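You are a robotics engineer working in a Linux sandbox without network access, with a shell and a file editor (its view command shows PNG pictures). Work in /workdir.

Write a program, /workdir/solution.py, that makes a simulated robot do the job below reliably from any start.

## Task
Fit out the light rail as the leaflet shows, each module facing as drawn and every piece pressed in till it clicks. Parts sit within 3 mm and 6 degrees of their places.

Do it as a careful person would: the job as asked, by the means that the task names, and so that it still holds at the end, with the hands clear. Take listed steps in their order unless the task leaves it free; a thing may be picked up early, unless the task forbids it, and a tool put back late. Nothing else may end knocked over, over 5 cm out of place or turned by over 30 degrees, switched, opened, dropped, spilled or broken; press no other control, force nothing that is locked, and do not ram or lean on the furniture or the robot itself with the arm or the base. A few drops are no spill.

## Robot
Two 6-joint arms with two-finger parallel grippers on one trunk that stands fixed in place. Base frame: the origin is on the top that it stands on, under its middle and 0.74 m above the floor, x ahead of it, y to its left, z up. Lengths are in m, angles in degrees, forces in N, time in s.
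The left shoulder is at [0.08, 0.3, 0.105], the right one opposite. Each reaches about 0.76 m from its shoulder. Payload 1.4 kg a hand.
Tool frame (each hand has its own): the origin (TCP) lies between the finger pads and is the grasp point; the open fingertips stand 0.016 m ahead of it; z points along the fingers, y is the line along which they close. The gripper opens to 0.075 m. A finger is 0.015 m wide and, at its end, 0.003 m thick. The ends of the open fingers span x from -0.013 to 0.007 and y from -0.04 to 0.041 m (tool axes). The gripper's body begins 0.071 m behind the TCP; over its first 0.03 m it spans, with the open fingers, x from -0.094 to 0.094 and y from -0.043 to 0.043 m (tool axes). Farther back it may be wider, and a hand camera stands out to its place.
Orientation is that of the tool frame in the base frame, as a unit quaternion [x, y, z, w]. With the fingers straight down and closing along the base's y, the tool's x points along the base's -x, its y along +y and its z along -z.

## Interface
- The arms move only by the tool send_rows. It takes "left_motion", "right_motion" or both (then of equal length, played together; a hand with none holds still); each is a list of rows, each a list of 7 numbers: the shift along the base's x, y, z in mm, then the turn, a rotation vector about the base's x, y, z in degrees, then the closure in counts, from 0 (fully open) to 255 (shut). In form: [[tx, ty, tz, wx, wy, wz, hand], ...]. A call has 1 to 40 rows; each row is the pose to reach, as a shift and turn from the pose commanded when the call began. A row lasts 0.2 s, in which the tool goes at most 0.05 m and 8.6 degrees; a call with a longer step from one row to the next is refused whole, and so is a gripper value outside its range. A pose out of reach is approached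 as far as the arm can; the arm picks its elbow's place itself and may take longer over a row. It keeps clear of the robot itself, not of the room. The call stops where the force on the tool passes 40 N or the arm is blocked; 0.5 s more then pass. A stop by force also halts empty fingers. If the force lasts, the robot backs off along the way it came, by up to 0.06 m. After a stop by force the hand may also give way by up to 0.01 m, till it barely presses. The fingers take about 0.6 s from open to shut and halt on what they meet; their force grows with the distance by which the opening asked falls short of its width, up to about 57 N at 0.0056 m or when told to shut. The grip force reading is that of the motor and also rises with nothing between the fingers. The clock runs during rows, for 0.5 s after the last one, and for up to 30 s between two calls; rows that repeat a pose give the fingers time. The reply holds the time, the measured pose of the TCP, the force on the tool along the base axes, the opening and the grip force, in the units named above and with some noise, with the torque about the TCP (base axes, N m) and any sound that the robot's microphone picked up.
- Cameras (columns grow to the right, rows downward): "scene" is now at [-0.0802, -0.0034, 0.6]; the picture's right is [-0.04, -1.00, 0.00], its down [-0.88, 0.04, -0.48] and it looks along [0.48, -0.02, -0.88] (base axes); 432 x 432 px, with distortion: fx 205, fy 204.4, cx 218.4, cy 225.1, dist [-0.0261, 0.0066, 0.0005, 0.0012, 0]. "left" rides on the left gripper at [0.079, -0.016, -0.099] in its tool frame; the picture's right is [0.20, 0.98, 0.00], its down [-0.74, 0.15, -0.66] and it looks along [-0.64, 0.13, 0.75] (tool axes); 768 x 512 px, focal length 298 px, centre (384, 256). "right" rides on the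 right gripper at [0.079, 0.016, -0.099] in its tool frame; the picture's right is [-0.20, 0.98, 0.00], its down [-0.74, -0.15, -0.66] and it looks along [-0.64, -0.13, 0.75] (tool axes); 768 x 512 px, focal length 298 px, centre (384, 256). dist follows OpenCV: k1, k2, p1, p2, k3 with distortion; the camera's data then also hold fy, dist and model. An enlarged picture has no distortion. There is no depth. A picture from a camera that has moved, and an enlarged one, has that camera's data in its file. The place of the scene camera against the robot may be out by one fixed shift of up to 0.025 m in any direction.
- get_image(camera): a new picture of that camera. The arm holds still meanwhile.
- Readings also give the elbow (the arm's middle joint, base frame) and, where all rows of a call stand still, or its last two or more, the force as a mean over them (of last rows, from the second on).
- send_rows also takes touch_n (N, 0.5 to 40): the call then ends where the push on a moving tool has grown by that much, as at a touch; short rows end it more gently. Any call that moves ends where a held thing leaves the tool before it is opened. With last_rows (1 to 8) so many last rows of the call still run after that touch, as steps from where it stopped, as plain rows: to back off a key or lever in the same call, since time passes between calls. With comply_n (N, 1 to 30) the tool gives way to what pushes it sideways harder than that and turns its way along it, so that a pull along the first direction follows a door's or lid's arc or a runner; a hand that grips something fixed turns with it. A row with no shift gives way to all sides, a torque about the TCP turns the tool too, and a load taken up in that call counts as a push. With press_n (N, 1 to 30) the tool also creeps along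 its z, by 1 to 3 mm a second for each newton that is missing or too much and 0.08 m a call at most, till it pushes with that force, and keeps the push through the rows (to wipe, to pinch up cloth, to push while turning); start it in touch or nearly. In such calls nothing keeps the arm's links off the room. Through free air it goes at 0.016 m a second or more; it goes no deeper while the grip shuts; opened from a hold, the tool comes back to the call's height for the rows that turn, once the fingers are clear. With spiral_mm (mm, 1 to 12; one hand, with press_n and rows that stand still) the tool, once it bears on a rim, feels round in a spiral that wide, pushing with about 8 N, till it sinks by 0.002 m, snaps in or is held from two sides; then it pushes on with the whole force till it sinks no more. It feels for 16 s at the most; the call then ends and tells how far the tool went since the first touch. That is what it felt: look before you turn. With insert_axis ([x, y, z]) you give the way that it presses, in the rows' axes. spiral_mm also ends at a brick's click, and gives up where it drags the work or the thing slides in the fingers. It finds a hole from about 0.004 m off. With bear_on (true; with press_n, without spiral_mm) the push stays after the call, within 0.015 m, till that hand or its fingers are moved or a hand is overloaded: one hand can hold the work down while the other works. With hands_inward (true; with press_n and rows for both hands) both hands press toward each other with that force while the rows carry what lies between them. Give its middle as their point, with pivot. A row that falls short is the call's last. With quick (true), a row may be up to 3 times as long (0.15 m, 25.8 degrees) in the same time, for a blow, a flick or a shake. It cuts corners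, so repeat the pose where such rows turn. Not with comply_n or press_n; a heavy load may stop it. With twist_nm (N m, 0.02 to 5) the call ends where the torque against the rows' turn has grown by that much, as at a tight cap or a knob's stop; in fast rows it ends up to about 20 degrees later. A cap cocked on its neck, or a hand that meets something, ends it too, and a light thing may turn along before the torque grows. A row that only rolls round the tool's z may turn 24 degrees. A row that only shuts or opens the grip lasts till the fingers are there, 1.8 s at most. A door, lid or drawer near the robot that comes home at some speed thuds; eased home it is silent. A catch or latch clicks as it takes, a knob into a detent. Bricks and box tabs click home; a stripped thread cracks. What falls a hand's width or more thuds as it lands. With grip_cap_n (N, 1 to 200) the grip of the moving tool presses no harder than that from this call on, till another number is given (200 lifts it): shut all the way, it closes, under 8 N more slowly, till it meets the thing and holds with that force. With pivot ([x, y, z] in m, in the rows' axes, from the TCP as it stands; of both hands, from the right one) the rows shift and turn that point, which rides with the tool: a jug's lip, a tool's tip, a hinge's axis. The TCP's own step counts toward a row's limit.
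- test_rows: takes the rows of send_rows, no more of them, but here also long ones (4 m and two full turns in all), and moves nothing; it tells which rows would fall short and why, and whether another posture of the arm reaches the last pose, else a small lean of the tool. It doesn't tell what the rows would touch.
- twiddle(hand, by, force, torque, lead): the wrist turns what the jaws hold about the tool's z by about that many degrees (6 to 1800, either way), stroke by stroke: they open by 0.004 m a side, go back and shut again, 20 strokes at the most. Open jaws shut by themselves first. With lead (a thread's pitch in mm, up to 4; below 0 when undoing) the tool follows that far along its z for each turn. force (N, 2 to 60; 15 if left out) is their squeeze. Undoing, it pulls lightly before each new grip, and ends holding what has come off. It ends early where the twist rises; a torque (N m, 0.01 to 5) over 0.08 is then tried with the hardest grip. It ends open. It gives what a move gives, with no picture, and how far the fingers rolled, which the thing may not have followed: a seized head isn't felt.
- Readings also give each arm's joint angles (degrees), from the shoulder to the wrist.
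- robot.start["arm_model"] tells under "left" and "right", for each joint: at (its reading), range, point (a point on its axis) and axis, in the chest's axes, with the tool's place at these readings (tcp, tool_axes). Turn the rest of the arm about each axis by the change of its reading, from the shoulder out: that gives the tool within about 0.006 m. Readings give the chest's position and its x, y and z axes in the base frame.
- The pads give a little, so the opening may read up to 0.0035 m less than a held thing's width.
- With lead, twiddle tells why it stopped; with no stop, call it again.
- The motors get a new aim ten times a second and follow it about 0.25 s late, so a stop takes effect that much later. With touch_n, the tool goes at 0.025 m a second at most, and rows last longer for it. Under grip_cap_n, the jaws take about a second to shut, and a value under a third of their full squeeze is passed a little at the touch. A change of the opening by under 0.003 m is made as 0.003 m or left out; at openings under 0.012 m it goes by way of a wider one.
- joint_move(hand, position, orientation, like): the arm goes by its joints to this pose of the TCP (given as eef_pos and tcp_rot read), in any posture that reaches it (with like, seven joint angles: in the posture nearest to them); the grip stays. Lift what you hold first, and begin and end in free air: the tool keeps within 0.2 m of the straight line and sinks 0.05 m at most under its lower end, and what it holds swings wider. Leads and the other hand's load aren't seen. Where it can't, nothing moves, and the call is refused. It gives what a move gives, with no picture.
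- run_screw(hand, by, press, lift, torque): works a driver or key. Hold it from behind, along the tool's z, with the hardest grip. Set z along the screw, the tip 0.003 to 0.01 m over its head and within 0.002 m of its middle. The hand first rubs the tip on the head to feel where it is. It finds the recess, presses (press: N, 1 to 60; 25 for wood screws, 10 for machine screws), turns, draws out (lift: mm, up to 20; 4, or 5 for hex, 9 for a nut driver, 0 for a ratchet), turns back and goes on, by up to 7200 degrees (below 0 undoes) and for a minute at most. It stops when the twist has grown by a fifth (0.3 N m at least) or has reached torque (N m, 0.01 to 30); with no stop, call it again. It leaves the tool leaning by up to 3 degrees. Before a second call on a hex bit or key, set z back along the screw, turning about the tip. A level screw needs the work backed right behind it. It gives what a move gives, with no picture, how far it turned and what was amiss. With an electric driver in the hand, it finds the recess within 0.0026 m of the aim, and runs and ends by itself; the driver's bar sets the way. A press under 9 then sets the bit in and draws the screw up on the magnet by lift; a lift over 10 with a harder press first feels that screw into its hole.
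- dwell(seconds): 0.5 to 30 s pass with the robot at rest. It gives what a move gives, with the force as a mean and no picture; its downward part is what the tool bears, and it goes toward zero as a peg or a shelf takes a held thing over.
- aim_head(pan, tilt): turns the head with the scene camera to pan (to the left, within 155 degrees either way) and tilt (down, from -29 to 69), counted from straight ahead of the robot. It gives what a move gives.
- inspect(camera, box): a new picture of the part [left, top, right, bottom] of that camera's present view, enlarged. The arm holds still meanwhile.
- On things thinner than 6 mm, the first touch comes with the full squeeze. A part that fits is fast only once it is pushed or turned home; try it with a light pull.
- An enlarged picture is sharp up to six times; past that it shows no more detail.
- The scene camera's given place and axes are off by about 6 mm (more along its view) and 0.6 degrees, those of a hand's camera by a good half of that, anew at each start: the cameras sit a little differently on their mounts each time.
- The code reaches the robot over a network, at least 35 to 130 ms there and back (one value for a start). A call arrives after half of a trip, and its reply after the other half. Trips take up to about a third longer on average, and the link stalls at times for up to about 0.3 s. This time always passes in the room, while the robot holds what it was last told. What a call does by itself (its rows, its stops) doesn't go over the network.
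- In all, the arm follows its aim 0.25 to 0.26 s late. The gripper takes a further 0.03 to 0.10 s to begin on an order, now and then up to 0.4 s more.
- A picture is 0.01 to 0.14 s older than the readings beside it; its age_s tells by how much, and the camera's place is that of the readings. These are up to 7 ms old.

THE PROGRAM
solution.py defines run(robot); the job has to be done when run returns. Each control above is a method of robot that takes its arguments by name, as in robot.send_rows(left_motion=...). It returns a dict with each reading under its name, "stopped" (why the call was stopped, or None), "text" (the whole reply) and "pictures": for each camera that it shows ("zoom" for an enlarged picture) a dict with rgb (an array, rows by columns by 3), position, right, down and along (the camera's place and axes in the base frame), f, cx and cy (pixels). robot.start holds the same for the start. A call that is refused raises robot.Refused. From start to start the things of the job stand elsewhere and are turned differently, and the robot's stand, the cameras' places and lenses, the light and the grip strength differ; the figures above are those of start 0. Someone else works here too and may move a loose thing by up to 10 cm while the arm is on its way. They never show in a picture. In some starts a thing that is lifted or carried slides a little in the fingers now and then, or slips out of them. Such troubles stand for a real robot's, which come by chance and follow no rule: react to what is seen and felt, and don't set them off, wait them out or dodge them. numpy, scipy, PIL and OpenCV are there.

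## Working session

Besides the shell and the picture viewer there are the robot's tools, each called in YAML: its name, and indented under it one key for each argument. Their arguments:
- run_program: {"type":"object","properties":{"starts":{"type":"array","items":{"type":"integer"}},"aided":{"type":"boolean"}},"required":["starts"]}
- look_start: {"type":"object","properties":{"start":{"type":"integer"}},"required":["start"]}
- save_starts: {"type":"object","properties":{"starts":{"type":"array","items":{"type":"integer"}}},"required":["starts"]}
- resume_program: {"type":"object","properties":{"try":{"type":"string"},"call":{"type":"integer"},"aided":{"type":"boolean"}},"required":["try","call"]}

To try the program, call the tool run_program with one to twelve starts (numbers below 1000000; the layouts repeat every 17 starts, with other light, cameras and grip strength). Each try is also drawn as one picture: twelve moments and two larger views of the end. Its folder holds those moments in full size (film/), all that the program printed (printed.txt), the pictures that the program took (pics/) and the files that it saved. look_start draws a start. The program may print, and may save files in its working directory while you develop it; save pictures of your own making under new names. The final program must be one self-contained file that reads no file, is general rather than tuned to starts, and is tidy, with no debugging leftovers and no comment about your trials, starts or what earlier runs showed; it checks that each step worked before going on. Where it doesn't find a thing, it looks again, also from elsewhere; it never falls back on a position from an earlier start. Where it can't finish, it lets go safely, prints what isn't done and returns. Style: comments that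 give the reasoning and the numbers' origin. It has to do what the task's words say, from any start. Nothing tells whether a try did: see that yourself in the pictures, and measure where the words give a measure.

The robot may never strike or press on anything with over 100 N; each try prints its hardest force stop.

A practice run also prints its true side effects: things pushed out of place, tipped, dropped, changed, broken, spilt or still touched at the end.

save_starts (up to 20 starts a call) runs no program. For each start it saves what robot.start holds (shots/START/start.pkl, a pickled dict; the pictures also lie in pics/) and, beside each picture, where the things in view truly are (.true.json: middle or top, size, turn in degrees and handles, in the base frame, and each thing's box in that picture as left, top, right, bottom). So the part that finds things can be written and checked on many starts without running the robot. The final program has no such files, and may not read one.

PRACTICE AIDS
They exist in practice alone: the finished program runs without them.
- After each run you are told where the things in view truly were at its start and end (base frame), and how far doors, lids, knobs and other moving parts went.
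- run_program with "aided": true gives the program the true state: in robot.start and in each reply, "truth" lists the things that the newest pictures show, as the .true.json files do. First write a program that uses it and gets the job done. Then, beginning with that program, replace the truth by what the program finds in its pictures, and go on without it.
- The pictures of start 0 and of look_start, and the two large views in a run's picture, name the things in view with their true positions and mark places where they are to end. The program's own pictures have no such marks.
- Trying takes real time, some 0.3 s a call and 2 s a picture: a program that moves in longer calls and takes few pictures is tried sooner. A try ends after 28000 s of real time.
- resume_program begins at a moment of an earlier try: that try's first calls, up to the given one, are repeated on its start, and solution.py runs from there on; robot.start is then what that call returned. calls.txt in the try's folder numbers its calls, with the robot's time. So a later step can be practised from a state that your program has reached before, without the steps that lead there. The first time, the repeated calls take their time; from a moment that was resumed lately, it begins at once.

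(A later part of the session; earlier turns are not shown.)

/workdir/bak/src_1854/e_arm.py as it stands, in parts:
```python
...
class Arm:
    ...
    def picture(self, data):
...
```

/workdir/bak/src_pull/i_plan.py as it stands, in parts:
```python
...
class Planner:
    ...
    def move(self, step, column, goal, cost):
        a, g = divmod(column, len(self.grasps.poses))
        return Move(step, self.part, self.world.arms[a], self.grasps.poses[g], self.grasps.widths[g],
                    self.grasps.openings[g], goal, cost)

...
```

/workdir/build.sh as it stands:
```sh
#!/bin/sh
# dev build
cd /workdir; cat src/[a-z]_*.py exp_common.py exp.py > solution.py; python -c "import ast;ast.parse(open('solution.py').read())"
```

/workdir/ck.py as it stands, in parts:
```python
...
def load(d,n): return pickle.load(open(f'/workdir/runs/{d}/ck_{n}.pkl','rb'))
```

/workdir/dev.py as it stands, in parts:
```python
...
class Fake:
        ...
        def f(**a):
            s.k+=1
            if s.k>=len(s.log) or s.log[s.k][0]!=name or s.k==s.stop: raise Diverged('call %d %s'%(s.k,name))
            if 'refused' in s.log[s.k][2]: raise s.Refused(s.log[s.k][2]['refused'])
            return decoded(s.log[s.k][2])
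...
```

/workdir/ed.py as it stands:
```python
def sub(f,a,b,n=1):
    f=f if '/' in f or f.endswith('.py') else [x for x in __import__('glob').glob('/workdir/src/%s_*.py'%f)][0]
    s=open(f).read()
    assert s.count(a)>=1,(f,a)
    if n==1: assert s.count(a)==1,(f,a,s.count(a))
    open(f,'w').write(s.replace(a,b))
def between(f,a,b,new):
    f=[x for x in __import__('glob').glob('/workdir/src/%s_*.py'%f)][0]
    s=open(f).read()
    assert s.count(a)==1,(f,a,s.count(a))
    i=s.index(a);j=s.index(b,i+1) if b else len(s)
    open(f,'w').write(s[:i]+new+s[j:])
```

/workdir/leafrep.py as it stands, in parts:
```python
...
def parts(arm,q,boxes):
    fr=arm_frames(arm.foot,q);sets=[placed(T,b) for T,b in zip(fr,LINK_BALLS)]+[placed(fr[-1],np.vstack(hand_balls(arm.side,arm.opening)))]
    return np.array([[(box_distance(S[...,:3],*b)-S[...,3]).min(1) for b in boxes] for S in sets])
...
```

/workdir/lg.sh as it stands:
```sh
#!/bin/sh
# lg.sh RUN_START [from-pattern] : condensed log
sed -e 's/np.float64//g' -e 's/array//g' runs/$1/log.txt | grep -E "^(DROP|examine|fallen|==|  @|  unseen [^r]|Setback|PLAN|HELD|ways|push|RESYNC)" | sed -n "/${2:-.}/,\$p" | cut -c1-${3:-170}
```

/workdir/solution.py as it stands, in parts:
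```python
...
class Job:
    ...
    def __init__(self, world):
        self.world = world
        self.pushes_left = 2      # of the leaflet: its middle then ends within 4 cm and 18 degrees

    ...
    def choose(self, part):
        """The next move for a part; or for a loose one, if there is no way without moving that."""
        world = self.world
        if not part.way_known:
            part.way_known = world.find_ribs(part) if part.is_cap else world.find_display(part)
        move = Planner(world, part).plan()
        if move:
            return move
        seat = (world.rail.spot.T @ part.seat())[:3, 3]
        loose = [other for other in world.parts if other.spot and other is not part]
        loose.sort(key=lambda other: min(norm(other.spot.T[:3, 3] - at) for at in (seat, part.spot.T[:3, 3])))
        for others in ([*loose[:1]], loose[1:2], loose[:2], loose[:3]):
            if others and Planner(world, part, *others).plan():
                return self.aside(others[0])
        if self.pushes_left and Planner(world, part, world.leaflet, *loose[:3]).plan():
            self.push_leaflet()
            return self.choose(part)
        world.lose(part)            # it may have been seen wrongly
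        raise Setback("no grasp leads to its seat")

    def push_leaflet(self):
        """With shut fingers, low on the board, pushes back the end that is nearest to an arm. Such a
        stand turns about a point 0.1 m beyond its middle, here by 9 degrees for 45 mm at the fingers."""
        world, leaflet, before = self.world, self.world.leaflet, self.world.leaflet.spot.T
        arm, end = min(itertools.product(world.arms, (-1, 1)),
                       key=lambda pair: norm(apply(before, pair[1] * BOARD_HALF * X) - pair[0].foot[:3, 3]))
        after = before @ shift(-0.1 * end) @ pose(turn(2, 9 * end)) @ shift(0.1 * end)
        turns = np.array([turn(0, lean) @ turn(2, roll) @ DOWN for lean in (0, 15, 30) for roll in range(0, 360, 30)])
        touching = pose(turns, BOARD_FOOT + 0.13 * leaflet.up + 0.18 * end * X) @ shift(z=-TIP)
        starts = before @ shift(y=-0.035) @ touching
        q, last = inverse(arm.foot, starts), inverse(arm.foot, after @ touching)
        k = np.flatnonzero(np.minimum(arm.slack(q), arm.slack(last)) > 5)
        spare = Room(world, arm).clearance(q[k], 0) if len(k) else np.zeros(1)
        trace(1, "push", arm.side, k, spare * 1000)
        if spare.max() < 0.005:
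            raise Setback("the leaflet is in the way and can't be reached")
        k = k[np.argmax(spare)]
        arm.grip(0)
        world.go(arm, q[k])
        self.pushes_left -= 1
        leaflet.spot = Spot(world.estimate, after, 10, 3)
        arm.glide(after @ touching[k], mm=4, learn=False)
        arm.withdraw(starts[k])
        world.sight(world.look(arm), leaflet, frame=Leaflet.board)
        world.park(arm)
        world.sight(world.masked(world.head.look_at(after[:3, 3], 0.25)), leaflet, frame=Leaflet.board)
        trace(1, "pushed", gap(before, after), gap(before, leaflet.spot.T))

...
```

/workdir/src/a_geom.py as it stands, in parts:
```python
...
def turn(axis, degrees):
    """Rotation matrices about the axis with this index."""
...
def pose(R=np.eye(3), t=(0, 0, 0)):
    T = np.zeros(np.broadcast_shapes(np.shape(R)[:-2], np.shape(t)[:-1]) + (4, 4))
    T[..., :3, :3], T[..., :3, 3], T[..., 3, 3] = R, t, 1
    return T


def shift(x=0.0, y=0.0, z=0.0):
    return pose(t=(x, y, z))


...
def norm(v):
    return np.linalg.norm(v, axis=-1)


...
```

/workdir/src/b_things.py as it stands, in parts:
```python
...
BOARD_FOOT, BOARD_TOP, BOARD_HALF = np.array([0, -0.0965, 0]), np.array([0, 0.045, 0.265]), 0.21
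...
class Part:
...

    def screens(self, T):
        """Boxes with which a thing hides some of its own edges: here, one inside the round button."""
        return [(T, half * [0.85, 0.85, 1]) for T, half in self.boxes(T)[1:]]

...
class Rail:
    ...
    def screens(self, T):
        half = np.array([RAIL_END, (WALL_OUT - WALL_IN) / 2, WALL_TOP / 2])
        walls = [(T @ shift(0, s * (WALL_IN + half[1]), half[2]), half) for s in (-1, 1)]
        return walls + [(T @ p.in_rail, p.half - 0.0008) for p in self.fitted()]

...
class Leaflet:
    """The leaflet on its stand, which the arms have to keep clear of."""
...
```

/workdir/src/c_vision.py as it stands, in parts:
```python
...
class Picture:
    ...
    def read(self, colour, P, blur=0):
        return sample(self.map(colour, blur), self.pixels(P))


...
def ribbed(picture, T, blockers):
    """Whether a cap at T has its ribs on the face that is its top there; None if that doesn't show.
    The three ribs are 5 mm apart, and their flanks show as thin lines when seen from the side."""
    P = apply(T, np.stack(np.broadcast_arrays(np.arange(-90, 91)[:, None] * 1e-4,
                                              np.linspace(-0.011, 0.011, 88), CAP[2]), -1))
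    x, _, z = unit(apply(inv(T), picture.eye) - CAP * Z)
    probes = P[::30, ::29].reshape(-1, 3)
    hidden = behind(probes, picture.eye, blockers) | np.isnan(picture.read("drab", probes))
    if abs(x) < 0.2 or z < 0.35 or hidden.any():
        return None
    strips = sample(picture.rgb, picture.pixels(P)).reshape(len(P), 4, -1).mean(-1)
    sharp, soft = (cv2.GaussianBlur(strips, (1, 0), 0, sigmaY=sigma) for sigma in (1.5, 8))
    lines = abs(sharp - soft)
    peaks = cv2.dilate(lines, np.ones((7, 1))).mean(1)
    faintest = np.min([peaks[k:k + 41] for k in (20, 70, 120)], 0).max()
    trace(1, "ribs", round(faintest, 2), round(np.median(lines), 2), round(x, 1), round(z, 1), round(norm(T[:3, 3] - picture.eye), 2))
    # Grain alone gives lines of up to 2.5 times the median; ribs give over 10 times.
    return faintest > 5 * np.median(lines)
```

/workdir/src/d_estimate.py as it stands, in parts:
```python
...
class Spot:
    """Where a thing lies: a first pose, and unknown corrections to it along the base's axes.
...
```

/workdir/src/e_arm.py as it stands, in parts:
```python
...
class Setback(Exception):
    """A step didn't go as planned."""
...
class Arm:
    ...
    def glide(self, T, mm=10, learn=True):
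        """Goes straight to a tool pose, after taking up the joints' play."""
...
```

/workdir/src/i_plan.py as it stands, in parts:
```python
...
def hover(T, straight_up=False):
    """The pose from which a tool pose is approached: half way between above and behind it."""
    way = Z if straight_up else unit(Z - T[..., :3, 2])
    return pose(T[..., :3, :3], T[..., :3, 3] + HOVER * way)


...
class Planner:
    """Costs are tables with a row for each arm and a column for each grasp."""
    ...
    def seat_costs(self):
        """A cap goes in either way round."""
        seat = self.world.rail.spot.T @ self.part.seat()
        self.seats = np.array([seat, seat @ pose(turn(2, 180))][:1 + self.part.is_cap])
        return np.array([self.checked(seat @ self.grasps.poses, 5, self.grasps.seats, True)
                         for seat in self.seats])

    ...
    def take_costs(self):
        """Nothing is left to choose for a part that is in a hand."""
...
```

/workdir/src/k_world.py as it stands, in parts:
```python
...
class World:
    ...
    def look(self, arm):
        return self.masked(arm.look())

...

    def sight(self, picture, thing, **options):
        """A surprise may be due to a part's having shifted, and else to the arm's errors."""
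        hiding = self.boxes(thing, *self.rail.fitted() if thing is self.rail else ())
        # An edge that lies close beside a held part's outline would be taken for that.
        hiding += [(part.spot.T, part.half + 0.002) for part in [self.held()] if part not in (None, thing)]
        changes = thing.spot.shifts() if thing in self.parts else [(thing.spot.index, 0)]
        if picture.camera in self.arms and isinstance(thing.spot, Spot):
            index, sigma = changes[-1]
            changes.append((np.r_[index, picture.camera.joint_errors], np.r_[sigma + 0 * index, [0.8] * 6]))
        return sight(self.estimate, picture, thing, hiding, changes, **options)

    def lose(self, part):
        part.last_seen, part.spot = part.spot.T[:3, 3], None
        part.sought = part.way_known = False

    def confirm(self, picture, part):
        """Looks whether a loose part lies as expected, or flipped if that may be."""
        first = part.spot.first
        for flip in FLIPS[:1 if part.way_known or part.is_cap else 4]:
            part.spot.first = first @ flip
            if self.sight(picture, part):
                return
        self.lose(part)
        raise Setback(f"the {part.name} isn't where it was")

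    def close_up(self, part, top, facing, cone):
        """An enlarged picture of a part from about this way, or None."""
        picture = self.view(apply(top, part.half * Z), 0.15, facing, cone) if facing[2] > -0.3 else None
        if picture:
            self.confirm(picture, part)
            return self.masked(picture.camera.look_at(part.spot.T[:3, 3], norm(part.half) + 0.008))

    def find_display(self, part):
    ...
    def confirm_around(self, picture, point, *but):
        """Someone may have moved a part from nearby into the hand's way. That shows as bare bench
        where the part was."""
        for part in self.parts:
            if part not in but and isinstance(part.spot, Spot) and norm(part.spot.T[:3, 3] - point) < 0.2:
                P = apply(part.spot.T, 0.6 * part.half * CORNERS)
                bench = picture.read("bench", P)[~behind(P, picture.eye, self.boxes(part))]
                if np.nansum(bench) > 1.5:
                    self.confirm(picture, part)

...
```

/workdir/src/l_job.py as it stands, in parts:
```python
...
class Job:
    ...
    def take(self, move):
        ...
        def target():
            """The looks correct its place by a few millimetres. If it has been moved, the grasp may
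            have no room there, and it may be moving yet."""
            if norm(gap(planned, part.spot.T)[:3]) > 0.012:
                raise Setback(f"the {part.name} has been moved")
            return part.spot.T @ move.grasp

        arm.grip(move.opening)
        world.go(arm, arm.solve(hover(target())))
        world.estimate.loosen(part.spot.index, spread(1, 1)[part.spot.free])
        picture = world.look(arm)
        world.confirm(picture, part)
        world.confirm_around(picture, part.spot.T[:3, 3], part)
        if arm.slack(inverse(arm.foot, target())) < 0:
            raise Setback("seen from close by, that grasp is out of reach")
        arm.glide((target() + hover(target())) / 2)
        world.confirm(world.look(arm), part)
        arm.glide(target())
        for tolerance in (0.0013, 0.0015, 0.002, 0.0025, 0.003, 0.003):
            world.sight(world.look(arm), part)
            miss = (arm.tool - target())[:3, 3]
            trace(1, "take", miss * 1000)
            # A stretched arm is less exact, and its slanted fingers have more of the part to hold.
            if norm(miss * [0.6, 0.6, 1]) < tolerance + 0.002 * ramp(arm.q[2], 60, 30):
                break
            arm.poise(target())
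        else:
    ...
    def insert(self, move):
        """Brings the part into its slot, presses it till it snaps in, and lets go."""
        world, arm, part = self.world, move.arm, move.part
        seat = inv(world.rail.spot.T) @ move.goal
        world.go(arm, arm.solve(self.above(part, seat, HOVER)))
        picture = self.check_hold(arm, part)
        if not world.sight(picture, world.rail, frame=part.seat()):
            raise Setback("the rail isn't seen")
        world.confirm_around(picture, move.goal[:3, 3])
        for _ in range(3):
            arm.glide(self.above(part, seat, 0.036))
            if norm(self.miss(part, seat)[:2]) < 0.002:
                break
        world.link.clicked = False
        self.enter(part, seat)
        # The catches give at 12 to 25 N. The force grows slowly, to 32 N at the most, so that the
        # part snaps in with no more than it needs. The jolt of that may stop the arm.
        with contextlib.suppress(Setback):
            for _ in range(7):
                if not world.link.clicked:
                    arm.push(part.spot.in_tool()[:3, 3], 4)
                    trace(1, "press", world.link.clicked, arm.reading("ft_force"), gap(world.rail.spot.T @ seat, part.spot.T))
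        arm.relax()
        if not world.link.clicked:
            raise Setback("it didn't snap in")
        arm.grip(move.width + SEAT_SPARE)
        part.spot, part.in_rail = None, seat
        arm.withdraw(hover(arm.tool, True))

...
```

View /workdir/v/f171.png

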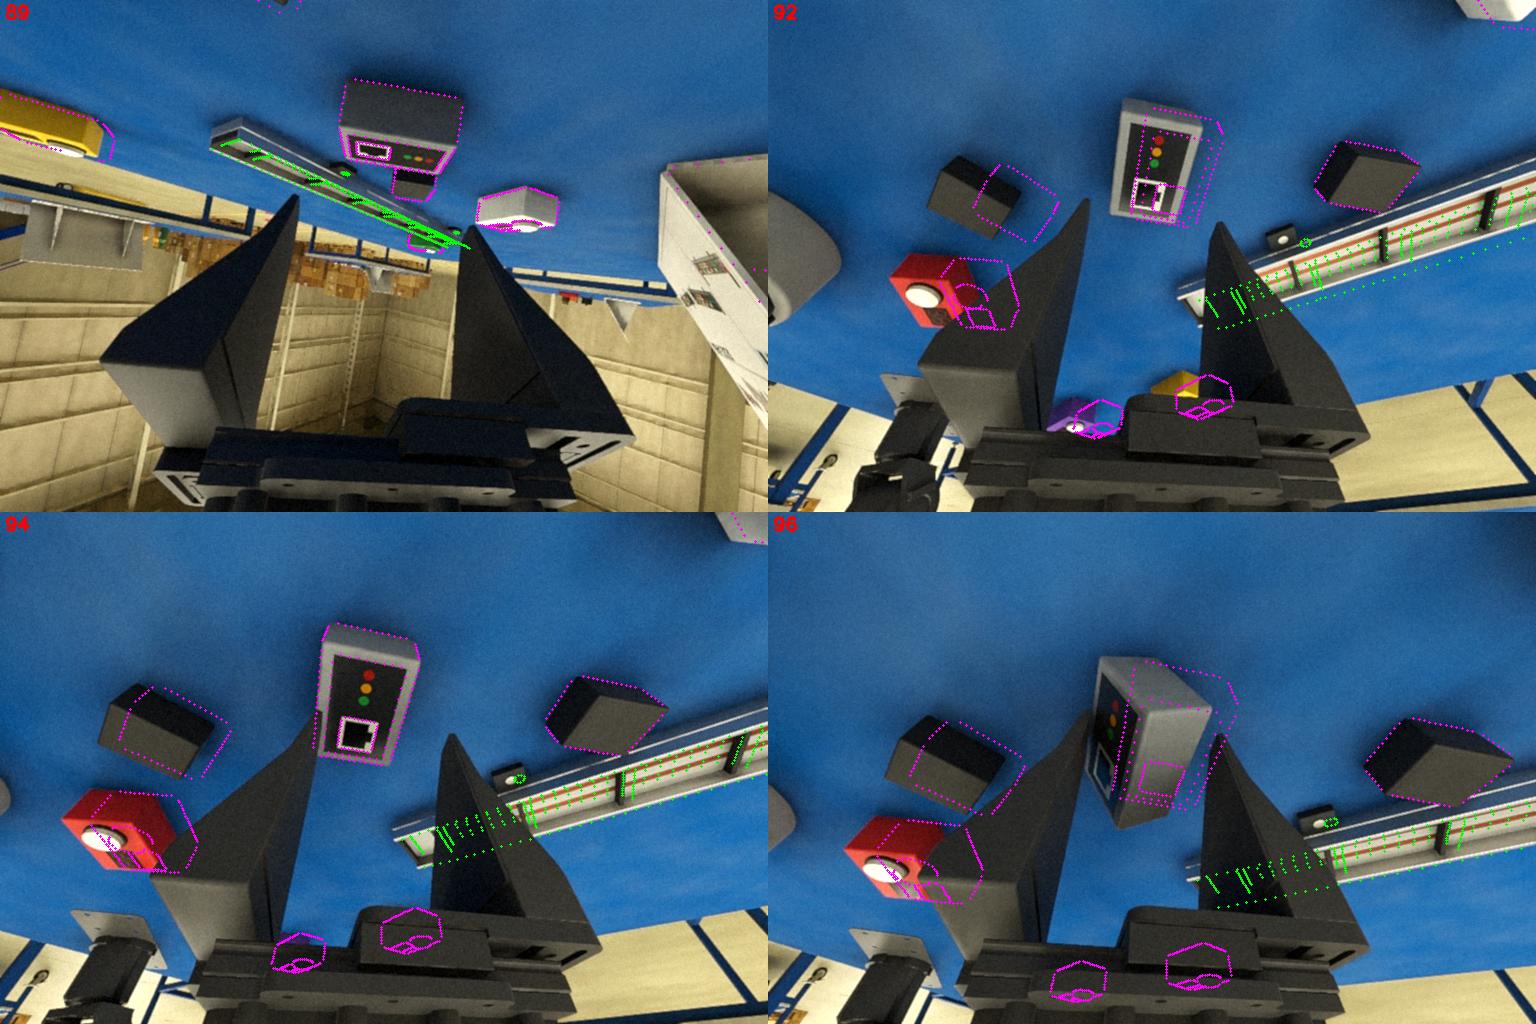

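```bash
cd /workdir && grep -H "^ribs" runs/04[1-9]*/log.txt runs/052*/log.txt | sed 's/runs.//;s/.log.txt:ribs//' | awk '{printf "%.1f %s\n", $2/$3, $0}' | sort -n | awk '$1>2.2 && $1<8.5' ; echo; grep -h "^ribs" runs/04[1-9]*/log.txt runs/052*/log.txt | awk '$2/$3<3{print $2,$3}' | sort -n | tail -8; ls /tmp/rib_* ; ls runs/*/rib*.pkl 2>/dev/null | wc -l
```

```text
2.3 043_start122 0.46 0.2 0.5 0.8 0.19
2.3 047_start147 0.32 0.14 0.8 0.5 0.19
2.3 048_start150 0.23 0.1 0.6 0.8 0.18
2.4 041_start98 0.22 0.09 -0.6 0.8 0.19
2.4 042_start117 0.45 0.19 0.6 0.7 0.19
2.4 046_start133 0.26 0.11 0.7 0.7 0.19
2.4 047_start146 0.12 0.05 0.7 0.7 0.19
2.4 048_start151 0.33 0.14 0.7 0.6 0.19
2.4 049_start163 0.26 0.11 0.7 0.7 0.2
2.5 041_start98 0.2 0.08 0.5 0.8 0.21
2.5 044_start129 0.15 0.06 0.5 0.8 0.19
2.5 046_start132 0.15 0.06 -0.7 0.6 0.19
2.6 048_start162 0.45 0.17 0.8 0.6 0.19
4.5 052_start171 5.39 1.21 0.9 0.4 0.18
5.6 043_start120 6.28 1.12 0.9 0.4 0.18
5.9 041_start94 9.33 1.57 -0.9 0.4 0.18
6.1 044_start129 3.53 0.58 -0.8 0.5 0.18
6.2 043_start120 9.97 1.62 0.9 0.5 0.18
6.2 047_start148 3.25 0.52 0.9 0.4 0.18
6.3 043_start122 8.79 1.4 0.9 0.4 0.19
6.4 042_start117 5.64 0.88 -0.9 0.4 0.21
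6.7 048_start171 6.76 1.01 0.9 0.5 0.18
6.8 046_start135 6.31 0.93 -0.8 0.5 0.19
7.0 043_start123 6.47 0.92 -0.9 0.5 0.22
7.1 049_start162 4.74 0.67 -0.8 0.6 0.2
7.2 041_start86 15.11 2.11 0.9 0.4 0.21
7.3 049_start157 8.68 1.19 -0.9 0.5 0.21
7.3 052_start222 4.79 0.66 0.9 0.5 0.2
7.4 044_start125 9.15 1.24 0.9 0.5 0.18
7.5 052_start120 5.85 0.78 0.9 0.5 0.18
7.6 047_start144 6.97 0.92 0.9 0.4 0.19
7.7 049_start158 7.66 1.0 0.9 0.5 0.18
7.8 044_start130 10.25 1.32 0.9 0.4 0.2
7.9 049_start163 3.46 0.44 -0.9 0.4 0.2
7.9 052_start228 8.26 1.05 0.8 0.5 0.19
8.0 044_start127 7.59 0.95 0.8 0.5 0.18
8.0 049_start157 7.3 0.91 -0.9 0.4 0.2
8.1 049_start161 7.41 0.91 0.8 0.5 0.19
8.2 041_start86 9.05 1.1 0.9 0.5 0.2
8.2 048_start162 8.82 1.08 -0.8 0.6 0.19
8.2 052_start222 11.11 1.35 0.9 0.5 0.18

0.37 0.17
0.38 0.17
0.38 0.18
0.38 0.19
0.42 0.2
0.45 0.17
0.45 0.19
0.46 0.2
/tmp/rib_052_start171_462.pkl
32
```

```bash
cd /workdir && grep -H "^ribs" runs/04[1-9]*/log.txt runs/052*/log.txt | sed 's/runs.//;s/.log.txt:ribs//' | awk '$2/$3>3{printf "%s %.1f %s\n",$2, $2/$3, $0}' | sort -n | head -8; grep -n "way_known" src/*.py; grep -n "class Part" -A40 src/b_things.py | head -70
```

```text
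3.25 6.2 047_start148 3.25 0.52 0.9 0.4 0.18
3.46 7.9 049_start163 3.46 0.44 -0.9 0.4 0.2
3.53 6.1 044_start129 3.53 0.58 -0.8 0.5 0.18
4.4 14.7 052_start228 4.4 0.3 0.6 0.7 0.19
4.74 7.1 049_start162 4.74 0.67 -0.8 0.6 0.2
4.79 7.3 052_start222 4.79 0.66 0.9 0.5 0.2
4.93 9.5 042_start116 4.93 0.52 -0.8 0.5 0.18
5.32 15.6 041_start85 5.32 0.34 0.7 0.7 0.18
src/b_things.py:87:        self.way_known = False    # whether its top has been seen well enough to tell which way round it is
src/i_plan.py:159:        if not self.part.way_known:
src/k_world.py:134:        part.sought = part.way_known = False
src/k_world.py:139:        for flip in FLIPS[:1 if part.way_known or part.is_cap else 4]:
src/l_job.py:64:        if move.part.way_known:
src/l_job.py:70:        if not part.way_known:
src/l_job.py:71:            part.way_known = world.find_ribs(part) if part.is_cap else world.find_display(part)
76:class Part:
77-    """A module or an end cap."""
78-
79-    def __init__(self, name, colour, slot):
80-        self.name, self.colour, self.slot = name, colour, slot
81-        self.is_cap = colour == "dark"
82-        self.half = CAP if self.is_cap else MODULE
83-        self.usual_face = ON_END[0] if self.is_cap else UPRIGHT       # how it lies at first
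84-        self.spot = None          # where it lies on the bench, while it does and is found
85-        self.last_seen = 0.3 * X  # where to begin a search for it
86-        self.sought = False       # whether there has been a search since it was last seen
87-        self.way_known = False    # whether its top has been seen well enough to tell which way round it is
88-        self.failures = []        # side and tool pose of each vain try to take, lay or seat it
89-        self.in_rail = None       # pose in the rail's frame, once it is there
90-
91-    def seat(self):
92-        """Its place in the rail's frame."""
93-        return shift(DIVIDERS[self.slot:self.slot + 2].mean(), 0, FLOOR + self.half[2])
94-
95-    def edges(self, eye):
96-        """What shows of it from a point in its own frame. At under 12 degrees, its top doesn't."""
97-        e, top = Edges(), self.half[2]
98-        # A cap shines when seen at a slant, so on the bench any drab colour will do for it. In a hand it
99-        # has drab things behind it, and its faces that are seen from under 17 degrees are left out.
100-        held = isinstance(self.spot, Hold)
101-        loose = self.in_rail is None and not held
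102-        e.box(self.half, eye, "drab" if self.is_cap and loose else self.colour, 0.3 if self.is_cap and held else -1)
103-        steepness = (eye[2] - top) / norm(eye)
104-        if self.is_cap or steepness < 0.2:
105-            return e
106-        if self.colour == "grey":
107-            e.rectangle(-0.025, 0.025, 0.015, top, eye, -1, "light", 0.002)       # the dark label
108-            e.rectangle(-0.021, -0.0028, 0.0085, top, eye, 1, "white", 0.001)     # the socket's frame
109-        else:
110-            # The display's digits are red too, but from under 30 degrees glare hides them and its darkness.
111-            face = "light" if self.colour == "red" else self.colour
112-            e.rectangle(-0.0254, -0.0015, 0.009, top, eye, -1, face if steepness > 0.5 else self.colour, 0.002)
113-            near = heading(eye - BUTTON_X * X)
114-            e.arc(np.array([BUTTON_X, 0, top]), 0.0117, near, 80, -1, face, 0.0012)
115-            if self.colour != "white":
116-                e.arc(np.array([BUTTON_X, 0, top + BUTTON_HEIGHT]), 0.01, near + 180, 95, 1,
```

```bash
cd /workdir && cat ck.py; for r in 052_start205 052_start222 052_start239 047_start154 046_start137 052_start221 048_start153 046_start136; do echo $r; ./lg.sh $r | grep -E "^(PLAN (feed|green)|push)" | head -5; ls runs/$r/ck_* | tr '\n' ' ' | sed "s#runs/$r/##g"; echo; done
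```

```text
# helpers: load a checkpoint
exec(open('/workdir/dev.py').read());exec(open('/workdir/exp.py').read())
LEVEL=int(os.environ.get('L',0));OUT=sys.stdout;T0=time.time();checkpoint(None,'')
def load(d,n): return pickle.load(open(f'/workdir/runs/{d}/ck_{n}.pkl','rb'))
052_start205
push left [ 0  1  2  7  8  9 10 11 12 13 14 19 20 21 22 23 24 25 31 32 33 34 35] [ 21.22 -10.93 -19.57  12.66  -9.94 -12.4   19.01  21.22  23.56  19.3    6.47  22.1   21.
pushed [1.23 15.64 0.00 | 0.00 0.00 -9.00] [1.42 20.73 0.00 | 0.00 0.00 -6.79]
PLAN feed module left False 5.7 tilt 48 48 elbow [ 47. 148.] spare [15. 19.]
PLAN feed module left True 0.7 tilt 0 0 elbow [117.  93.] spare [24.  6.]
PLAN green module left False 4.6 tilt 50 50 elbow [ 49. 147.] spare [16. 24.]
ck_148.pkl ck_203.pkl ck_240.pkl ck_290.pkl ck_349.pkl ck_405.pkl ck_461.pkl ck_547.pkl ck_91.pkl 
052_start222
push left [ 0  1  2  7  8  9 10 11 12 13 14 19 20 21 22 23 24 25 31 32 33 34 35] [ 21.22 -10.93 -19.57  12.66  -9.94 -12.4   19.01  21.22  23.56  19.3    6.47  22.1   21.
pushed [1.23 15.64 0.00 | 0.00 0.00 -9.00] [4.68 22.40 0.00 | 0.00 0.00 -8.24]
PLAN feed module left False 5.8 tilt 48 48 elbow [ 44. 148.] spare [14. 22.]
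PLAN feed module left False 5.5 tilt 50 50 elbow [ 36. 139.] spare [10. 17.]
PLAN feed module left False 5.4 tilt 50 50 elbow [ 40. 139.] spare [ 6. 17.]
ck_136.pkl ck_184.pkl ck_216.pkl ck_260.pkl ck_322.pkl ck_389.pkl ck_443.pkl ck_508.pkl ck_68.pkl 
052_start239
push left [ 0  1  2  7  8  9 10 11 12 13 14 19 20 21 22 23 24 25 31 32 33 34 35] [ 21.22 -10.93 -19.57  12.66  -9.94 -12.4   19.01  21.22  23.56  19.3    6.47  22.1   21.
pushed [1.23 15.64 0.00 | 0.00 0.00 -9.00] [0.28 20.96 0.00 | 0.00 0.00 -5.52]
PLAN feed module left False 5.7 tilt 48 48 elbow [ 48. 148.] spare [11. 25.]
PLAN feed module left True 0.7 tilt 0 0 elbow [125.  92.] spare [25.  6.]
PLAN feed module right True 1.5 tilt 30 30 elbow [55. 92.] spare [33.  5.]
ck_196.pkl ck_265.pkl ck_304.pkl ck_359.pkl ck_422.pkl ck_483.pkl ck_541.pkl ck_600.pkl ck_89.pkl 
047_start154
push left [ 0  1  2  7  8  9 10 11 12 13 14 19 20 21 22 23 24 25 31 32 33 34 35] [ 21.22 -10.93 -19.57  12.66  -9.94 -12.4   19.01  21.22  23.56  19.3    6.47  22.1   21.
pushed [1.23 15.64 0.00 | 0.00 0.00 -9.00] [3.10 20.62 0.00 | 0.00 0.00 -7.63]
PLAN feed module left False 5.7 tilt 48 48 elbow [ 48. 148.] spare [15. 24.]
PLAN feed module left True 0.7 tilt 0 0 elbow [119.  91.] spare [24.  6.]
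PLAN green module left False 4.5 tilt 50 50 elbow [ 51. 148.] spare [17. 23.]
ck_122.pkl ck_178.pkl ck_224.pkl ck_276.pkl ck_329.pkl ck_388.pkl ck_442.pkl ck_507.pkl ck_63.pkl 
046_start137
push left [ 0  1  2  7  8  9 10 11 12 13 14 19 20 21 22 23 24 25 31 32 33 34 35] [ 21.22 -10.93 -19.57  12.66  -9.94 -12.4   19.01  21.22  23.56  19.3    6.47  22.1   21.
pushed [1.23 15.64 0.00 | 0.00 0.00 -9.00] [-2.12 26.90 0.00 | 0.00 0.00 -5.48]
PLAN feed module left False 6.0 tilt 50 50 elbow [ 48. 148.] spare [16. 27.]
PLAN feed module left True 0.7 tilt 0 0 elbow [118.  90.] spare [30.  6.]
PLAN green module left False 4.6 tilt 50 50 elbow [ 48. 148.] spare [15. 29.]
ck_143.pkl ck_193.pkl ck_228.pkl ck_292.pkl ck_370.pkl ck_428.pkl ck_483.pkl ck_547.pkl ck_66.pkl 
052_start221
PLAN feed module left False 5.4 tilt 50 50 elbow [ 41. 149.] spare [ 9. 15.]
PLAN feed module left True 0.6 tilt 0 0 elbow [109. 120.] spare [39.  5.]
PLAN feed module left True 0.6 tilt 0 0 elbow [104. 116.] spare [42.  6.]
PLAN feed module left True 1.4 tilt 30 30 elbow [111. 119.] spare [42.  5.]
PLAN green module left True 1.6 tilt -15 -15 elbow [ 53. 121.] spare [19.  5.]
ck_174.pkl ck_212.pkl ck_269.pkl ck_300.pkl ck_357.pkl ck_412.pkl ck_474.pkl ck_551.pkl ck_74.pkl 
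048_start153
PLAN feed module left False 5.3 tilt 50 50 elbow [ 43. 154.] spare [ 9. 22.]
PLAN feed module left True 0.6 tilt 0 0 elbow [114. 119.] spare [52.  5.]
PLAN green module left True 1.6 tilt -15 -15 elbow [ 52. 120.] spare [16.  5.]
ck_125.pkl ck_161.pkl ck_222.pkl ck_253.pkl ck_307.pkl ck_363.pkl ck_412.pkl ck_486.pkl ck_66.pkl 
046_start136
PLAN feed module left False 5.2 tilt 50 50 elbow [ 44. 153.] spare [ 9. 21.]
PLAN feed module left True 0.6 tilt 0 0 elbow [109. 119.] spare [42.  5.]
PLAN green module left True 1.6 tilt -15 -15 elbow [ 52. 121.] spare [12.  5.]
ck_154.pkl ck_208.pkl ck_326.pkl ck_359.pkl ck_427.pkl ck_505.pkl ck_557.pkl ck_643.pkl ck_84.pkl 
```

```bash
cd /workdir && cat > /tmp/e2.py <<'E'
from ed import *
sub('c','''    # Grain alone gives lines of up to 2.5 times the median; ribs give over 10 times.
    return faintest > 5 * np.median(lines)''','''    # Grain alone gives lines of up to 2.6 times the median, and up to 0.5 grey levels. Ribs give over
    # 3 levels, but seen at a slant they fill so much of the face that they raise the median too.
    return faintest > 4 * min(np.median(lines), 0.3)''')
sub('l','''        if not world.link.clicked:
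            raise Setback("it didn't snap in")''','''        if not world.link.clicked:
            part.way_known = False          # a cap that is upside down enters its slot, but doesn't snap
            raise Setback("it didn't snap in")''')
sub('k','''    def sight(self, picture, thing, **options):''','''    def sight(self, picture, thing, blame_arm=True, **options):''')
sub('k','''        if picture.camera in self.arms and isinstance(thing.spot, Spot):''','''        if blame_arm and picture.camera in self.arms and isinstance(thing.spot, Spot):''')
sub('k','''    def confirm(self, picture, part):''','''    def confirm(self, picture, part, blame_arm=True):''')
sub('k','''            if self.sight(picture, part):
                return
        self.lose(part)''','''            if self.sight(picture, part, blame_arm):
                return
        self.lose(part)''')
sub('k','''        where the part was."""''','''        where the part was. It says nothing against the arm, whose aim it would spoil."""''')
sub('k','''                    self.confirm(picture, part)

    def refind''','''                    self.confirm(picture, part, blame_arm=False)

    def refind''')
sub('l','''        arm.glide((target() + hover(target())) / 2)
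        world.confirm(world.look(arm), part)
        arm.glide(target())
''','''        for _ in range(3):
            arm.glide(halfway())
            world.confirm(world.look(arm), part)
            if norm((arm.tool - halfway())[:3, 3]) < 0.005:         # the fingers have 8 mm on either side
                break
        arm.glide(target())
''')
sub('l','''            return part.spot.T @ move.grasp

        arm.grip''','''            return part.spot.T @ move.grasp

        def halfway():
            return (target() + hover(target())) / 2

        arm.grip''')
between('b','''    def screens(self, T):
        return self.boxes(T)[:1]''',None,'''    def screens(self, T, length=BOARD_HALF):
        return [(T @ self.board, np.array([length, 0.004, norm(self.up) / 2]))]

    def boxes(self, T):
        """The board, and the stand behind it as steps under the board. Its ends are the hardest
        to see, so each is taken to be 12 mm farther out."""
        length = BOARD_HALF + PADX
        boxes = self.screens(T, length)
        for share in (0.05, 0.45, 0.85):
            _, front, top = BOARD_FOOT + share * self.up
            half = np.array([length, (-BOARD_FOOT[1] - front) / 2, top / 2])
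            boxes.append((T @ shift(0, front + half[1], half[2]), half))
        return boxes
@@REST''') if 0 else None
E
PYTHONPATH=. python /tmp/e2.py; grep -n "class Leaflet" -A34 src/b_things.py | tail -22; grep -n "screens" src/*.py
```

```text
218-            e.add(line(middle - across, middle + across, 40), X, s * unit(self.up), "pale", 0.005)
219-            e.add(line(BOARD_FOOT + across, BOARD_TOP + across, 30), unit(self.up), s * X, "pale", 0.005)
220-            e.add(line(BOARD_FOOT + across, across - BOARD_FOOT, 20), Y, s * X, "pale", 0.005)
221-        e.add(line(-BOARD_HALF * X, BOARD_HALF * X, 40) - BOARD_FOOT, X, Y, "pale", 0.005)
222-        return e
223-
224-    def screens(self, T):
225-        return self.boxes(T)[:1]
226-
227-    def boxes(self, T):
228-        """The board, and the stand behind it as steps under the board."""
229-        boxes = [(T @ self.board, np.array([BOARD_HALF, 0.004, norm(self.up) / 2]))]
230-        for share in (0.05, 0.45, 0.85):
231-            _, front, top = BOARD_FOOT + share * self.up
232-            half = np.array([BOARD_HALF, (-BOARD_FOOT[1] - front) / 2, top / 2])
233-            boxes.append((T @ shift(0, front + half[1], half[2]), half))
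234-        return boxes
235-
236-
237-# ------------------------------------------------------------------ the robot's own shape
238-# Taken from pictures of the hand and the trunk. A finger is a wedge; each of its sections gives
239-# z, the least and the greatest x, and the thickness, in the tool's frame.
src/b_things.py:120:    def screens(self, T):
src/b_things.py:194:    def screens(self, T):
src/b_things.py:224:    def screens(self, T):
src/b_things.py:268:    def screens(self, T):
src/c_vision.py:129:    keep = ~behind(P, picture.eye, blockers + thing.screens(T))
```

```bash
cd /workdir && cat > /tmp/e3.py <<'E'
from ed import *
sub('b','''    def screens(self, T):
        return self.boxes(T)[:1]

    def boxes(self, T):
        """The board, and the stand behind it as steps under the board."""
        boxes = [(T @ self.board, np.array([BOARD_HALF, 0.004, norm(self.up) / 2]))]
        for share in (0.05, 0.45, 0.85):
            _, front, top = BOARD_FOOT + share * self.up
            half = np.array([BOARD_HALF, (-BOARD_FOOT[1] - front) / 2, top / 2])
''','''    def screens(self, T):
        return self.boxes(T, BOARD_HALF)[:1]

    def boxes(self, T, reach=BOARD_HALF + 0.012):
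        """The board, and the stand behind it as steps under the board. Seen end on, its place along
        its length is some 12 mm in doubt, so its ends are given that much more room."""
        boxes = [(T @ self.board, np.array([reach, 0.004, norm(self.up) / 2]))]
        for share in (0.05, 0.45, 0.85):
            _, front, top = BOARD_FOOT + share * self.up
            half = np.array([reach, (-BOARD_FOOT[1] - front) / 2, top / 2])
''')
E
PYTHONPATH=. python /tmp/e3.py; cat > leafplan.py <<'E'
exec(open('/workdir/ck.py').read())
for d in sys.argv[1:]:
    n=min(int(f.split('_')[-1][:-4]) for f in glob.glob(f'/workdir/runs/{d}/ck_*.pkl'));w=load(d,n);k=int(d.split('start')[1])%17
    for a in w.arms: pass
    first=w.leaflet.spot.T
    for pushes in ((0,1,2) if k==1 else (0,)):
        T=first
        for _ in range(pushes): T=T@shift(0.1)@pose(turn(2,-9*0.8))@shift(-0.1)
        w.leaflet.spot=Spot(w.estimate,T,5,1)
        for pad in (0,0.012):
            Leaflet.boxes.__defaults__=(BOARD_HALF+pad,);out=[]
            for part in w.parts[:2] if k==1 else w.parts:
                if not part.spot: continue
                p=Planner(w,part);out.append('%.1f/%.1f'%(p.take_costs().min(),p.seat_costs().min()))
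            print(d,'L%d'%k,'pushes',pushes,'pad',pad,*out,flush=True)
E
export OMP_NUM_THREADS=1; (python leafplan.py 052_start171 052_start120 052_start205 052_start222 052_start239 047_start154 046_start137 > /tmp/a.txt 2>&1 &  python leafplan.py 052_start221 048_start153 046_start136 052_start228 052_start235 049_start151 048_start155 049_start157 049_start158 049_start159 049_start163 047_start147 047_start148 047_start149 048_start152 > /tmp/b.txt 2>&1; wait); cat /tmp/a.txt /tmp/b.txt
```

```text
052_start171 L1 pushes 0 pad 0 3.6/0.7 1.2/0.8
052_start171 L1 pushes 0 pad 0.012 inf/0.7 2.9/0.8
052_start171 L1 pushes 1 pad 0 2.3/0.7 1.0/0.8
052_start171 L1 pushes 1 pad 0.012 2.3/0.7 1.0/0.8
052_start171 L1 pushes 2 pad 0 2.3/0.7 1.0/0.8
052_start171 L1 pushes 2 pad 0.012 2.3/0.7 1.0/0.8
052_start120 L1 pushes 0 pad 0 3.0/0.7 1.1/0.7
052_start120 L1 pushes 0 pad 0.012 inf/0.7 2.7/0.7
052_start120 L1 pushes 1 pad 0 2.3/0.7 1.0/0.7
052_start120 L1 pushes 1 pad 0.012 2.3/0.7 1.0/0.7
052_start120 L1 pushes 2 pad 0 2.3/0.7 1.0/0.7
052_start120 L1 pushes 2 pad 0.012 2.3/0.7 1.0/0.7
052_start205 L1 pushes 0 pad 0 inf/0.7 2.7/0.7
052_start205 L1 pushes 0 pad 0.012 inf/0.7 inf/0.7
052_start205 L1 pushes 1 pad 0 2.2/0.7 1.0/0.7
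052_start205 L1 pushes 1 pad 0.012 2.7/0.7 1.1/0.7
052_start205 L1 pushes 2 pad 0 2.2/0.7 1.0/0.7
052_start205 L1 pushes 2 pad 0.012 2.2/0.7 1.0/0.7
052_start222 L1 pushes 0 pad 0 inf/0.7 2.9/0.7
052_start222 L1 pushes 0 pad 0.012 inf/0.7 inf/0.7
052_start222 L1 pushes 1 pad 0 2.3/0.7 0.9/0.7
052_start222 L1 pushes 1 pad 0.012 4.3/0.7 1.2/0.7
052_start222 L1 pushes 2 pad 0 2.3/0.7 0.9/0.7
052_start222 L1 pushes 2 pad 0.012 2.3/0.7 0.9/0.7
052_start239 L1 pushes 0 pad 0 inf/0.7 3.1/0.7
052_start239 L1 pushes 0 pad 0.012 inf/0.7 inf/0.7
052_start239 L1 pushes 1 pad 0 1.8/0.7 1.0/0.7
052_start239 L1 pushes 1 pad 0.012 2.2/0.7 1.1/0.7
052_start239 L1 pushes 2 pad 0 1.8/0.7 1.0/0.7
052_start239 L1 pushes 2 pad 0.012 1.8/0.7 1.0/0.7
047_start154 L1 pushes 0 pad 0 inf/0.7 2.8/0.7
047_start154 L1 pushes 0 pad 0.012 inf/0.7 inf/0.7
047_start154 L1 pushes 1 pad 0 2.2/0.7 0.9/0.7
047_start154 L1 pushes 1 pad 0.012 3.5/0.7 1.1/0.7
047_start154 L1 pushes 2 pad 0 2.2/0.7 0.9/0.7
047_start154 L1 pushes 2 pad 0.012 2.2/0.7 0.9/0.7
046_start137 L1 pushes 0 pad 0 inf/0.7 2.0/0.7
046_start137 L1 pushes 0 pad 0.012 inf/0.7 inf/0.7
046_start137 L1 pushes 1 pad 0 2.3/0.7 1.1/0.7
046_start137 L1 pushes 1 pad 0.012 2.5/0.7 1.1/0.7
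046_start137 L1 pushes 2 pad 0 2.3/0.7 1.1/0.7
046_start137 L1 pushes 2 pad 0.012 2.3/0.7 1.1/0.7
052_start221 L0 pushes 0 pad 0 1.6/0.6 0.4/0.6 0.0/0.6 0.0/0.7 0.0/0.7 0.0/0.8 0.2/0.2 1.1/0.2
052_start221 L0 pushes 0 pad 0.012 1.6/0.6 0.4/0.6 0.0/0.6 0.0/0.7 0.0/0.7 0.0/0.8 0.2/0.2 1.1/0.2
048_start153 L0 pushes 0 pad 0 1.8/0.6 0.4/0.6 0.0/0.7 0.0/0.7 0.0/0.8 0.0/0.9 0.3/0.3 1.0/0.3
048_start153 L0 pushes 0 pad 0.012 1.8/0.6 0.4/0.6 0.0/0.7 0.0/0.7 0.0/0.8 0.0/0.9 0.3/0.3 1.0/0.3
046_start136 L0 pushes 0 pad 0 1.6/0.6 0.4/0.6 0.0/0.6 0.0/0.7 0.0/0.7 0.0/0.8 0.2/0.2 1.2/0.2
046_start136 L0 pushes 0 pad 0.012 1.6/0.6 0.4/0.6 0.0/0.6 0.0/0.7 0.0/0.7 0.0/0.8 0.2/0.2 1.2/0.2
052_start228 L7 pushes 0 pad 0 0.0/0.6 0.0/0.6 0.3/0.7 0.0/0.6 0.0/0.6 0.0/0.6 0.2/0.0 0.2/0.0
052_start228 L7 pushes 0 pad 0.012 0.0/0.6 0.0/0.6 0.3/0.7 0.0/0.6 0.0/0.6 0.0/0.6 0.2/0.0 0.2/0.0
052_start235 L14 pushes 0 pad 0 0.0/inf 0.3/0.6 0.0/0.6 0.0/0.6 0.1/0.6 0.0/0.6 0.2/0.1 0.2/0.0
052_start235 L14 pushes 0 pad 0.012 0.0/inf 0.3/0.6 0.0/0.6 0.0/0.6 0.1/0.6 0.0/0.6 0.2/0.1 0.2/0.0
049_start151 L15 pushes 0 pad 0 0.0/0.7 0.1/0.6 0.0/0.6 0.2/0.8 0.6/0.6 0.1/0.6 0.5/0.1 0.7/0.1
049_start151 L15 pushes 0 pad 0.012 0.0/0.7 0.1/0.6 0.0/0.6 0.2/0.8 0.6/0.6 0.1/0.6 0.5/0.1 0.7/0.1
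048_start155 L2 pushes 0 pad 0 0.0/0.7 0.0/0.6 0.0/0.6 0.1/0.6 0.0/0.6 0.0/0.6 0.2/0.1 0.7/0.1
048_start155 L2 pushes 0 pad 0.012 0.0/0.7 0.0/0.6 0.0/0.6 0.1/0.6 0.0/0.6 0.0/0.6 0.2/0.1 0.7/0.1
049_start157 L4 pushes 0 pad 0 0.0/0.6 0.0/0.6 0.0/inf 0.4/1.1 0.2/0.6 0.2/0.6 0.4/0.1 0.8/0.0
049_start157 L4 pushes 0 pad 0.012 0.0/0.6 0.0/0.6 0.0/inf 0.4/1.1 0.2/0.6 0.2/0.6 0.4/0.1 0.8/0.0
049_start158 L5 pushes 0 pad 0 0.0/0.6 0.0/0.6 0.0/0.6 0.0/0.6 0.3/0.6 0.1/0.6 0.2/0.1 0.5/0.0
049_start158 L5 pushes 0 pad 0.012 0.0/0.6 0.0/0.6 0.0/0.6 0.0/0.6 0.3/0.6 0.1/0.6 0.2/0.1 0.5/0.0
049_start159 L6 pushes 0 pad 0 0.0/0.6 0.0/0.7 0.0/0.6 0.0/0.6 0.0/0.6 0.0/0.6 0.3/0.1 0.2/0.1
049_start159 L6 pushes 0 pad 0.012 0.0/0.6 0.0/0.7 0.0/0.6 0.0/0.6 0.0/0.6 0.0/0.6 0.3/0.1 0.2/0.1
049_start163 L10 pushes 0 pad 0 0.0/0.6 0.1/0.6 0.0/0.6 0.6/0.6 0.0/0.6 0.0/0.9 0.3/0.1 0.2/0.8
049_start163 L10 pushes 0 pad 0.012 0.0/0.6 0.1/0.6 0.0/0.6 0.6/0.6 0.0/0.6 0.0/0.9 0.3/0.1 0.2/0.8
047_start147 L11 pushes 0 pad 0 0.0/0.6 0.7/0.8 0.2/0.6 0.0/0.6 0.2/0.6 0.0/0.6 0.3/0.0 0.2/0.1
047_start147 L11 pushes 0 pad 0.012 0.0/0.6 0.7/0.8 0.2/0.6 0.0/0.6 0.2/0.6 0.0/0.6 0.3/0.0 0.2/0.1
047_start148 L12 pushes 0 pad 0 0.0/0.7 0.0/0.6 0.0/0.6 0.1/0.7 0.9/0.6 0.1/0.6 0.4/0.1 0.3/0.1
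047_start148 L12 pushes 0 pad 0.012 0.0/0.7 0.0/0.6 0.0/0.6 0.1/0.7 0.9/0.6 0.1/0.6 0.4/0.1 0.3/0.1
047_start149 L13 pushes 0 pad 0 0.2/0.8 0.0/0.7 0.4/0.7 0.1/0.6 0.2/0.6 0.8/0.6 0.3/0.2 4.0/0.0
047_start149 L13 pushes 0 pad 0.012 0.2/0.8 0.0/0.7 0.4/0.7 0.1/0.6 0.2/0.6 0.8/0.6 0.3/0.2 4.0/0.0
048_start152 L16 pushes 0 pad 0 0.2/0.7 0.0/0.6 0.0/0.6 0.1/0.6 0.0/0.6 0.3/0.6 0.4/0.1 0.2/0.0
048_start152 L16 pushes 0 pad 0.012 0.2/0.7 0.0/0.6 0.0/0.6 0.1/0.6 0.0/0.6 0.3/0.6 0.4/0.1 0.2/0.0
```

```bash
cd /workdir && cat > /tmp/e4.py <<'E'
from ed import *
sub('l','''        self.pushes_left = 2      # of the leaflet: its middle then ends within 4 cm and 18 degrees''',
'''        self.pushes = [6.5, 3]    # degrees by which the leaflet may give way: 35 mm in all at its middle''')
sub('l','if self.pushes_left and Planner','if self.pushes and Planner')
sub('l','''pushes back the end that is nearest to an arm. Such a
        stand turns about a point 0.1 m beyond its middle, here by 9 degrees for 45 mm at the fingers."""''','''pushes back the end that is nearest to an arm. Such a
        stand turns about its other end."""''')
sub('l','after = before @ shift(-0.1 * end) @ pose(turn(2, 9 * end)) @ shift(0.1 * end)','after = before @ shift(-BOARD_HALF * end) @ pose(turn(2, self.pushes[0] * end)) @ shift(BOARD_HALF * end)')
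sub('l','        self.pushes_left -= 1\n','        del self.pushes[0]\n')
E
PYTHONPATH=. python /tmp/e4.py; grep -n "pushes" src/*.py exp*.py; cat exp_drop2.py | head -50
cat > exp_rib.py <<'E'

# dev: the first verdict on a cap's ribs is made wrong
_rb=ribbed;_N=[0]
def ribbed(p,T,b):
    v=_rb(p,T,b)
    if v is not None and _N[0]==0:
        _N[0]=1;print('FORCED',not v);return not v
    return v
E
./build.sh; cat exp_rib.py >> solution.py; echo /workdir/runs/052_start171/ck_459.pkl > resume.txt
```

```text
src/l_job.py:11:        self.pushes = [6.5, 3]    # degrees by which the leaflet may give way: 35 mm in all at its middle
src/l_job.py:81:        if self.pushes and Planner(world, part, world.leaflet, *loose[:3]).plan():
src/l_job.py:88:        """With shut fingers, low on the board, pushes back the end that is nearest to an arm. Such a
src/l_job.py:93:        after = before @ shift(-BOARD_HALF * end) @ pose(turn(2, self.pushes[0] * end)) @ shift(BOARD_HALF * end)
src/l_job.py:106:        del self.pushes[0]
def go_on(w):
    """dev: drops parts on purpose over the rail, then carries on normally"""
    job=Job(w);draw=np.random.default_rng(int(w.link.readings['left_eef_pos'][0]*1e4)+int(w.rail.spot.T[0,3]*1e4)+int(open('/workdir/nfit.txt').read()))
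    for part in w.parts:
        if part.in_rail is not None: continue
        if draw.uniform()<0.5 and not getattr(part,'dropped',0):
          try:
            move=job.choose(part)
            job.take(move);arm=move.arm;held=move.part
            for _ in range(300):
                p=apply(w.rail.spot.T,[draw.uniform(-0.21,0.21),draw.uniform(-0.03,0.03),draw.uniform(0.075,0.10)])
                T=pose(turn(2,draw.uniform(0,360))@turn(1,draw.uniform(-40,40))@DOWN,p)
                q=inverse(arm.foot,T)
                if arm.slack(q)>5 and Room(w,arm,held).clearance(q[None],0.075,held.balls(held.spot.in_tool()))[0]>0.008:
                    w.go(arm,q);arm.grip(FULL_OPENING);w.lose(held);held.last_seen=(w.rail.spot.T@part.seat())[:3,3]+0.06*Z
                    w.park(arm);w.head.look_at(p,0.25)
                    tr=min([t for t in w.link.readings['truth'] if t['name'].split()[0]==('end' if held.is_cap else held.name.split()[0])],key=lambda t:norm(t['centre']-p),default={})
                    print('DROP',held.name,tr.get('centre'),tr.get('tilt'));part.dropped=1;checkpoint(w,'dropped');SETBACKS.append('DROP');break
          except Setback as e:
            print('setback',e);job.recover()
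        ok=job.fit(part);checkpoint(w,part.name+' '+str(ok))
        if not ok: break
    w.park(*w.arms)
    summary(w)
```

resume_program:
  try: "052_start171"
  call: 459
  aided: true

```text
start 171: the program crashed; ended at 726 s after 2 calls; force stops 0; side effects: none; picture: runs/053_start171/film.png
truly, at the start (base frame, m): feed module middle [0.698, 0.454, 0.013], turned 132.0 degrees; green light module middle [0.65, 0.261, 0.016], turned 127.0 degrees; red light module middle [0.123, -0.017, 0.016], turned 100.0 degrees; white light module middle [0.35, 0.262, 0.016], turned 165.0 degrees; yellow light module middle [0.367, -0.14, 0.016], turned 67.0 degrees; purple light module middle [0.251, -0.243, 0.016], turned 64.0 degrees; end cap middle [0.155, 0.079, 0.011], turned 67.0 degrees; end cap middle [0.325, 0.157, 0.011], turned 96.0 degrees; light rail leaflet middle [0.301, 0.507, 0.133], turned 52.0 degrees
truly, at the end (base frame, m): feed module middle [0.361, 0.057, 0.021], turned 45.0 degrees; green light module middle [0.405, 0.1, 0.024], turned 45.0 degrees; red light module middle [0.448, 0.144, 0.024], turned 45.0 degrees; white light module middle [0.492, 0.188, 0.024], turned 45.0 degrees; end cap middle [0.155, 0.079, 0.011], turned 67.0 degrees; end cap middle [0.375, 0.159, 0.011], turned 92.0 degrees
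Traceback (most recent call last):
  File "solution.py", line 2435, in run
    go_on(w)
    ~~~~~^^^
  File "solution.py", line 2440, in go_on
    ok=job.fit(part);checkpoint(w,part.name+' '+str(ok))
  File "solution.py", line 2109, in fit
    return self.persist(lambda: self.advance(part), lambda: part.in_rail is not None, ATTEMPTS)
           ~~~~~~~~~~~~^^^^^^^^^^^^^^^^^^^^^^^^^^^^^^^^^^^^^^^^^^^^^^^^^^^^^^^^^^^^^^^^^^^^^^^^
  File "solution.py", line 2102, in persist
    step()
    ~~~~^^
  File "solution.py", line 2109, in <lambda>
    return self.persist(lambda: self.advance(part), lambda: part.in_rail is not None, ATTEMPTS)
                                ~~~~~~~~~~~~^^^^^^
  File "solution.py", line 2133, in advance
    move = self.choose(part)
  File "solution.py", line 2154, in choose
    part.way_known = world.find_ribs(part) if part.is_cap else world.find_display(part)
                     ~~~~~~~~~~~~~~~^^^^^^
  File "solution.py", line 1862, in find_ribs
    close = None if flip is plain else self.close_up(part, part.spot.T @ flip, facing, 28)
                                       ~~~~~~~~~~~~~^^^^^^^^^^^^^^^^^^^^^^^^^^^^^^^^^^^^^^
  File "solution.py", line 1837, in close_up
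    self.confirm(picture, part)
    ~~~~~~~~~~~~^^^^^^^^^^^^^^^
  File "solution.py", line 1828, in confirm
    if self.sight(picture, part, blame_arm):
       ~~~~~~~~~~^^^^^^^^^^^^^^^^^^^^^^^^^^
TypeError: _s() takes 3 positional arguments but 4 were given
```

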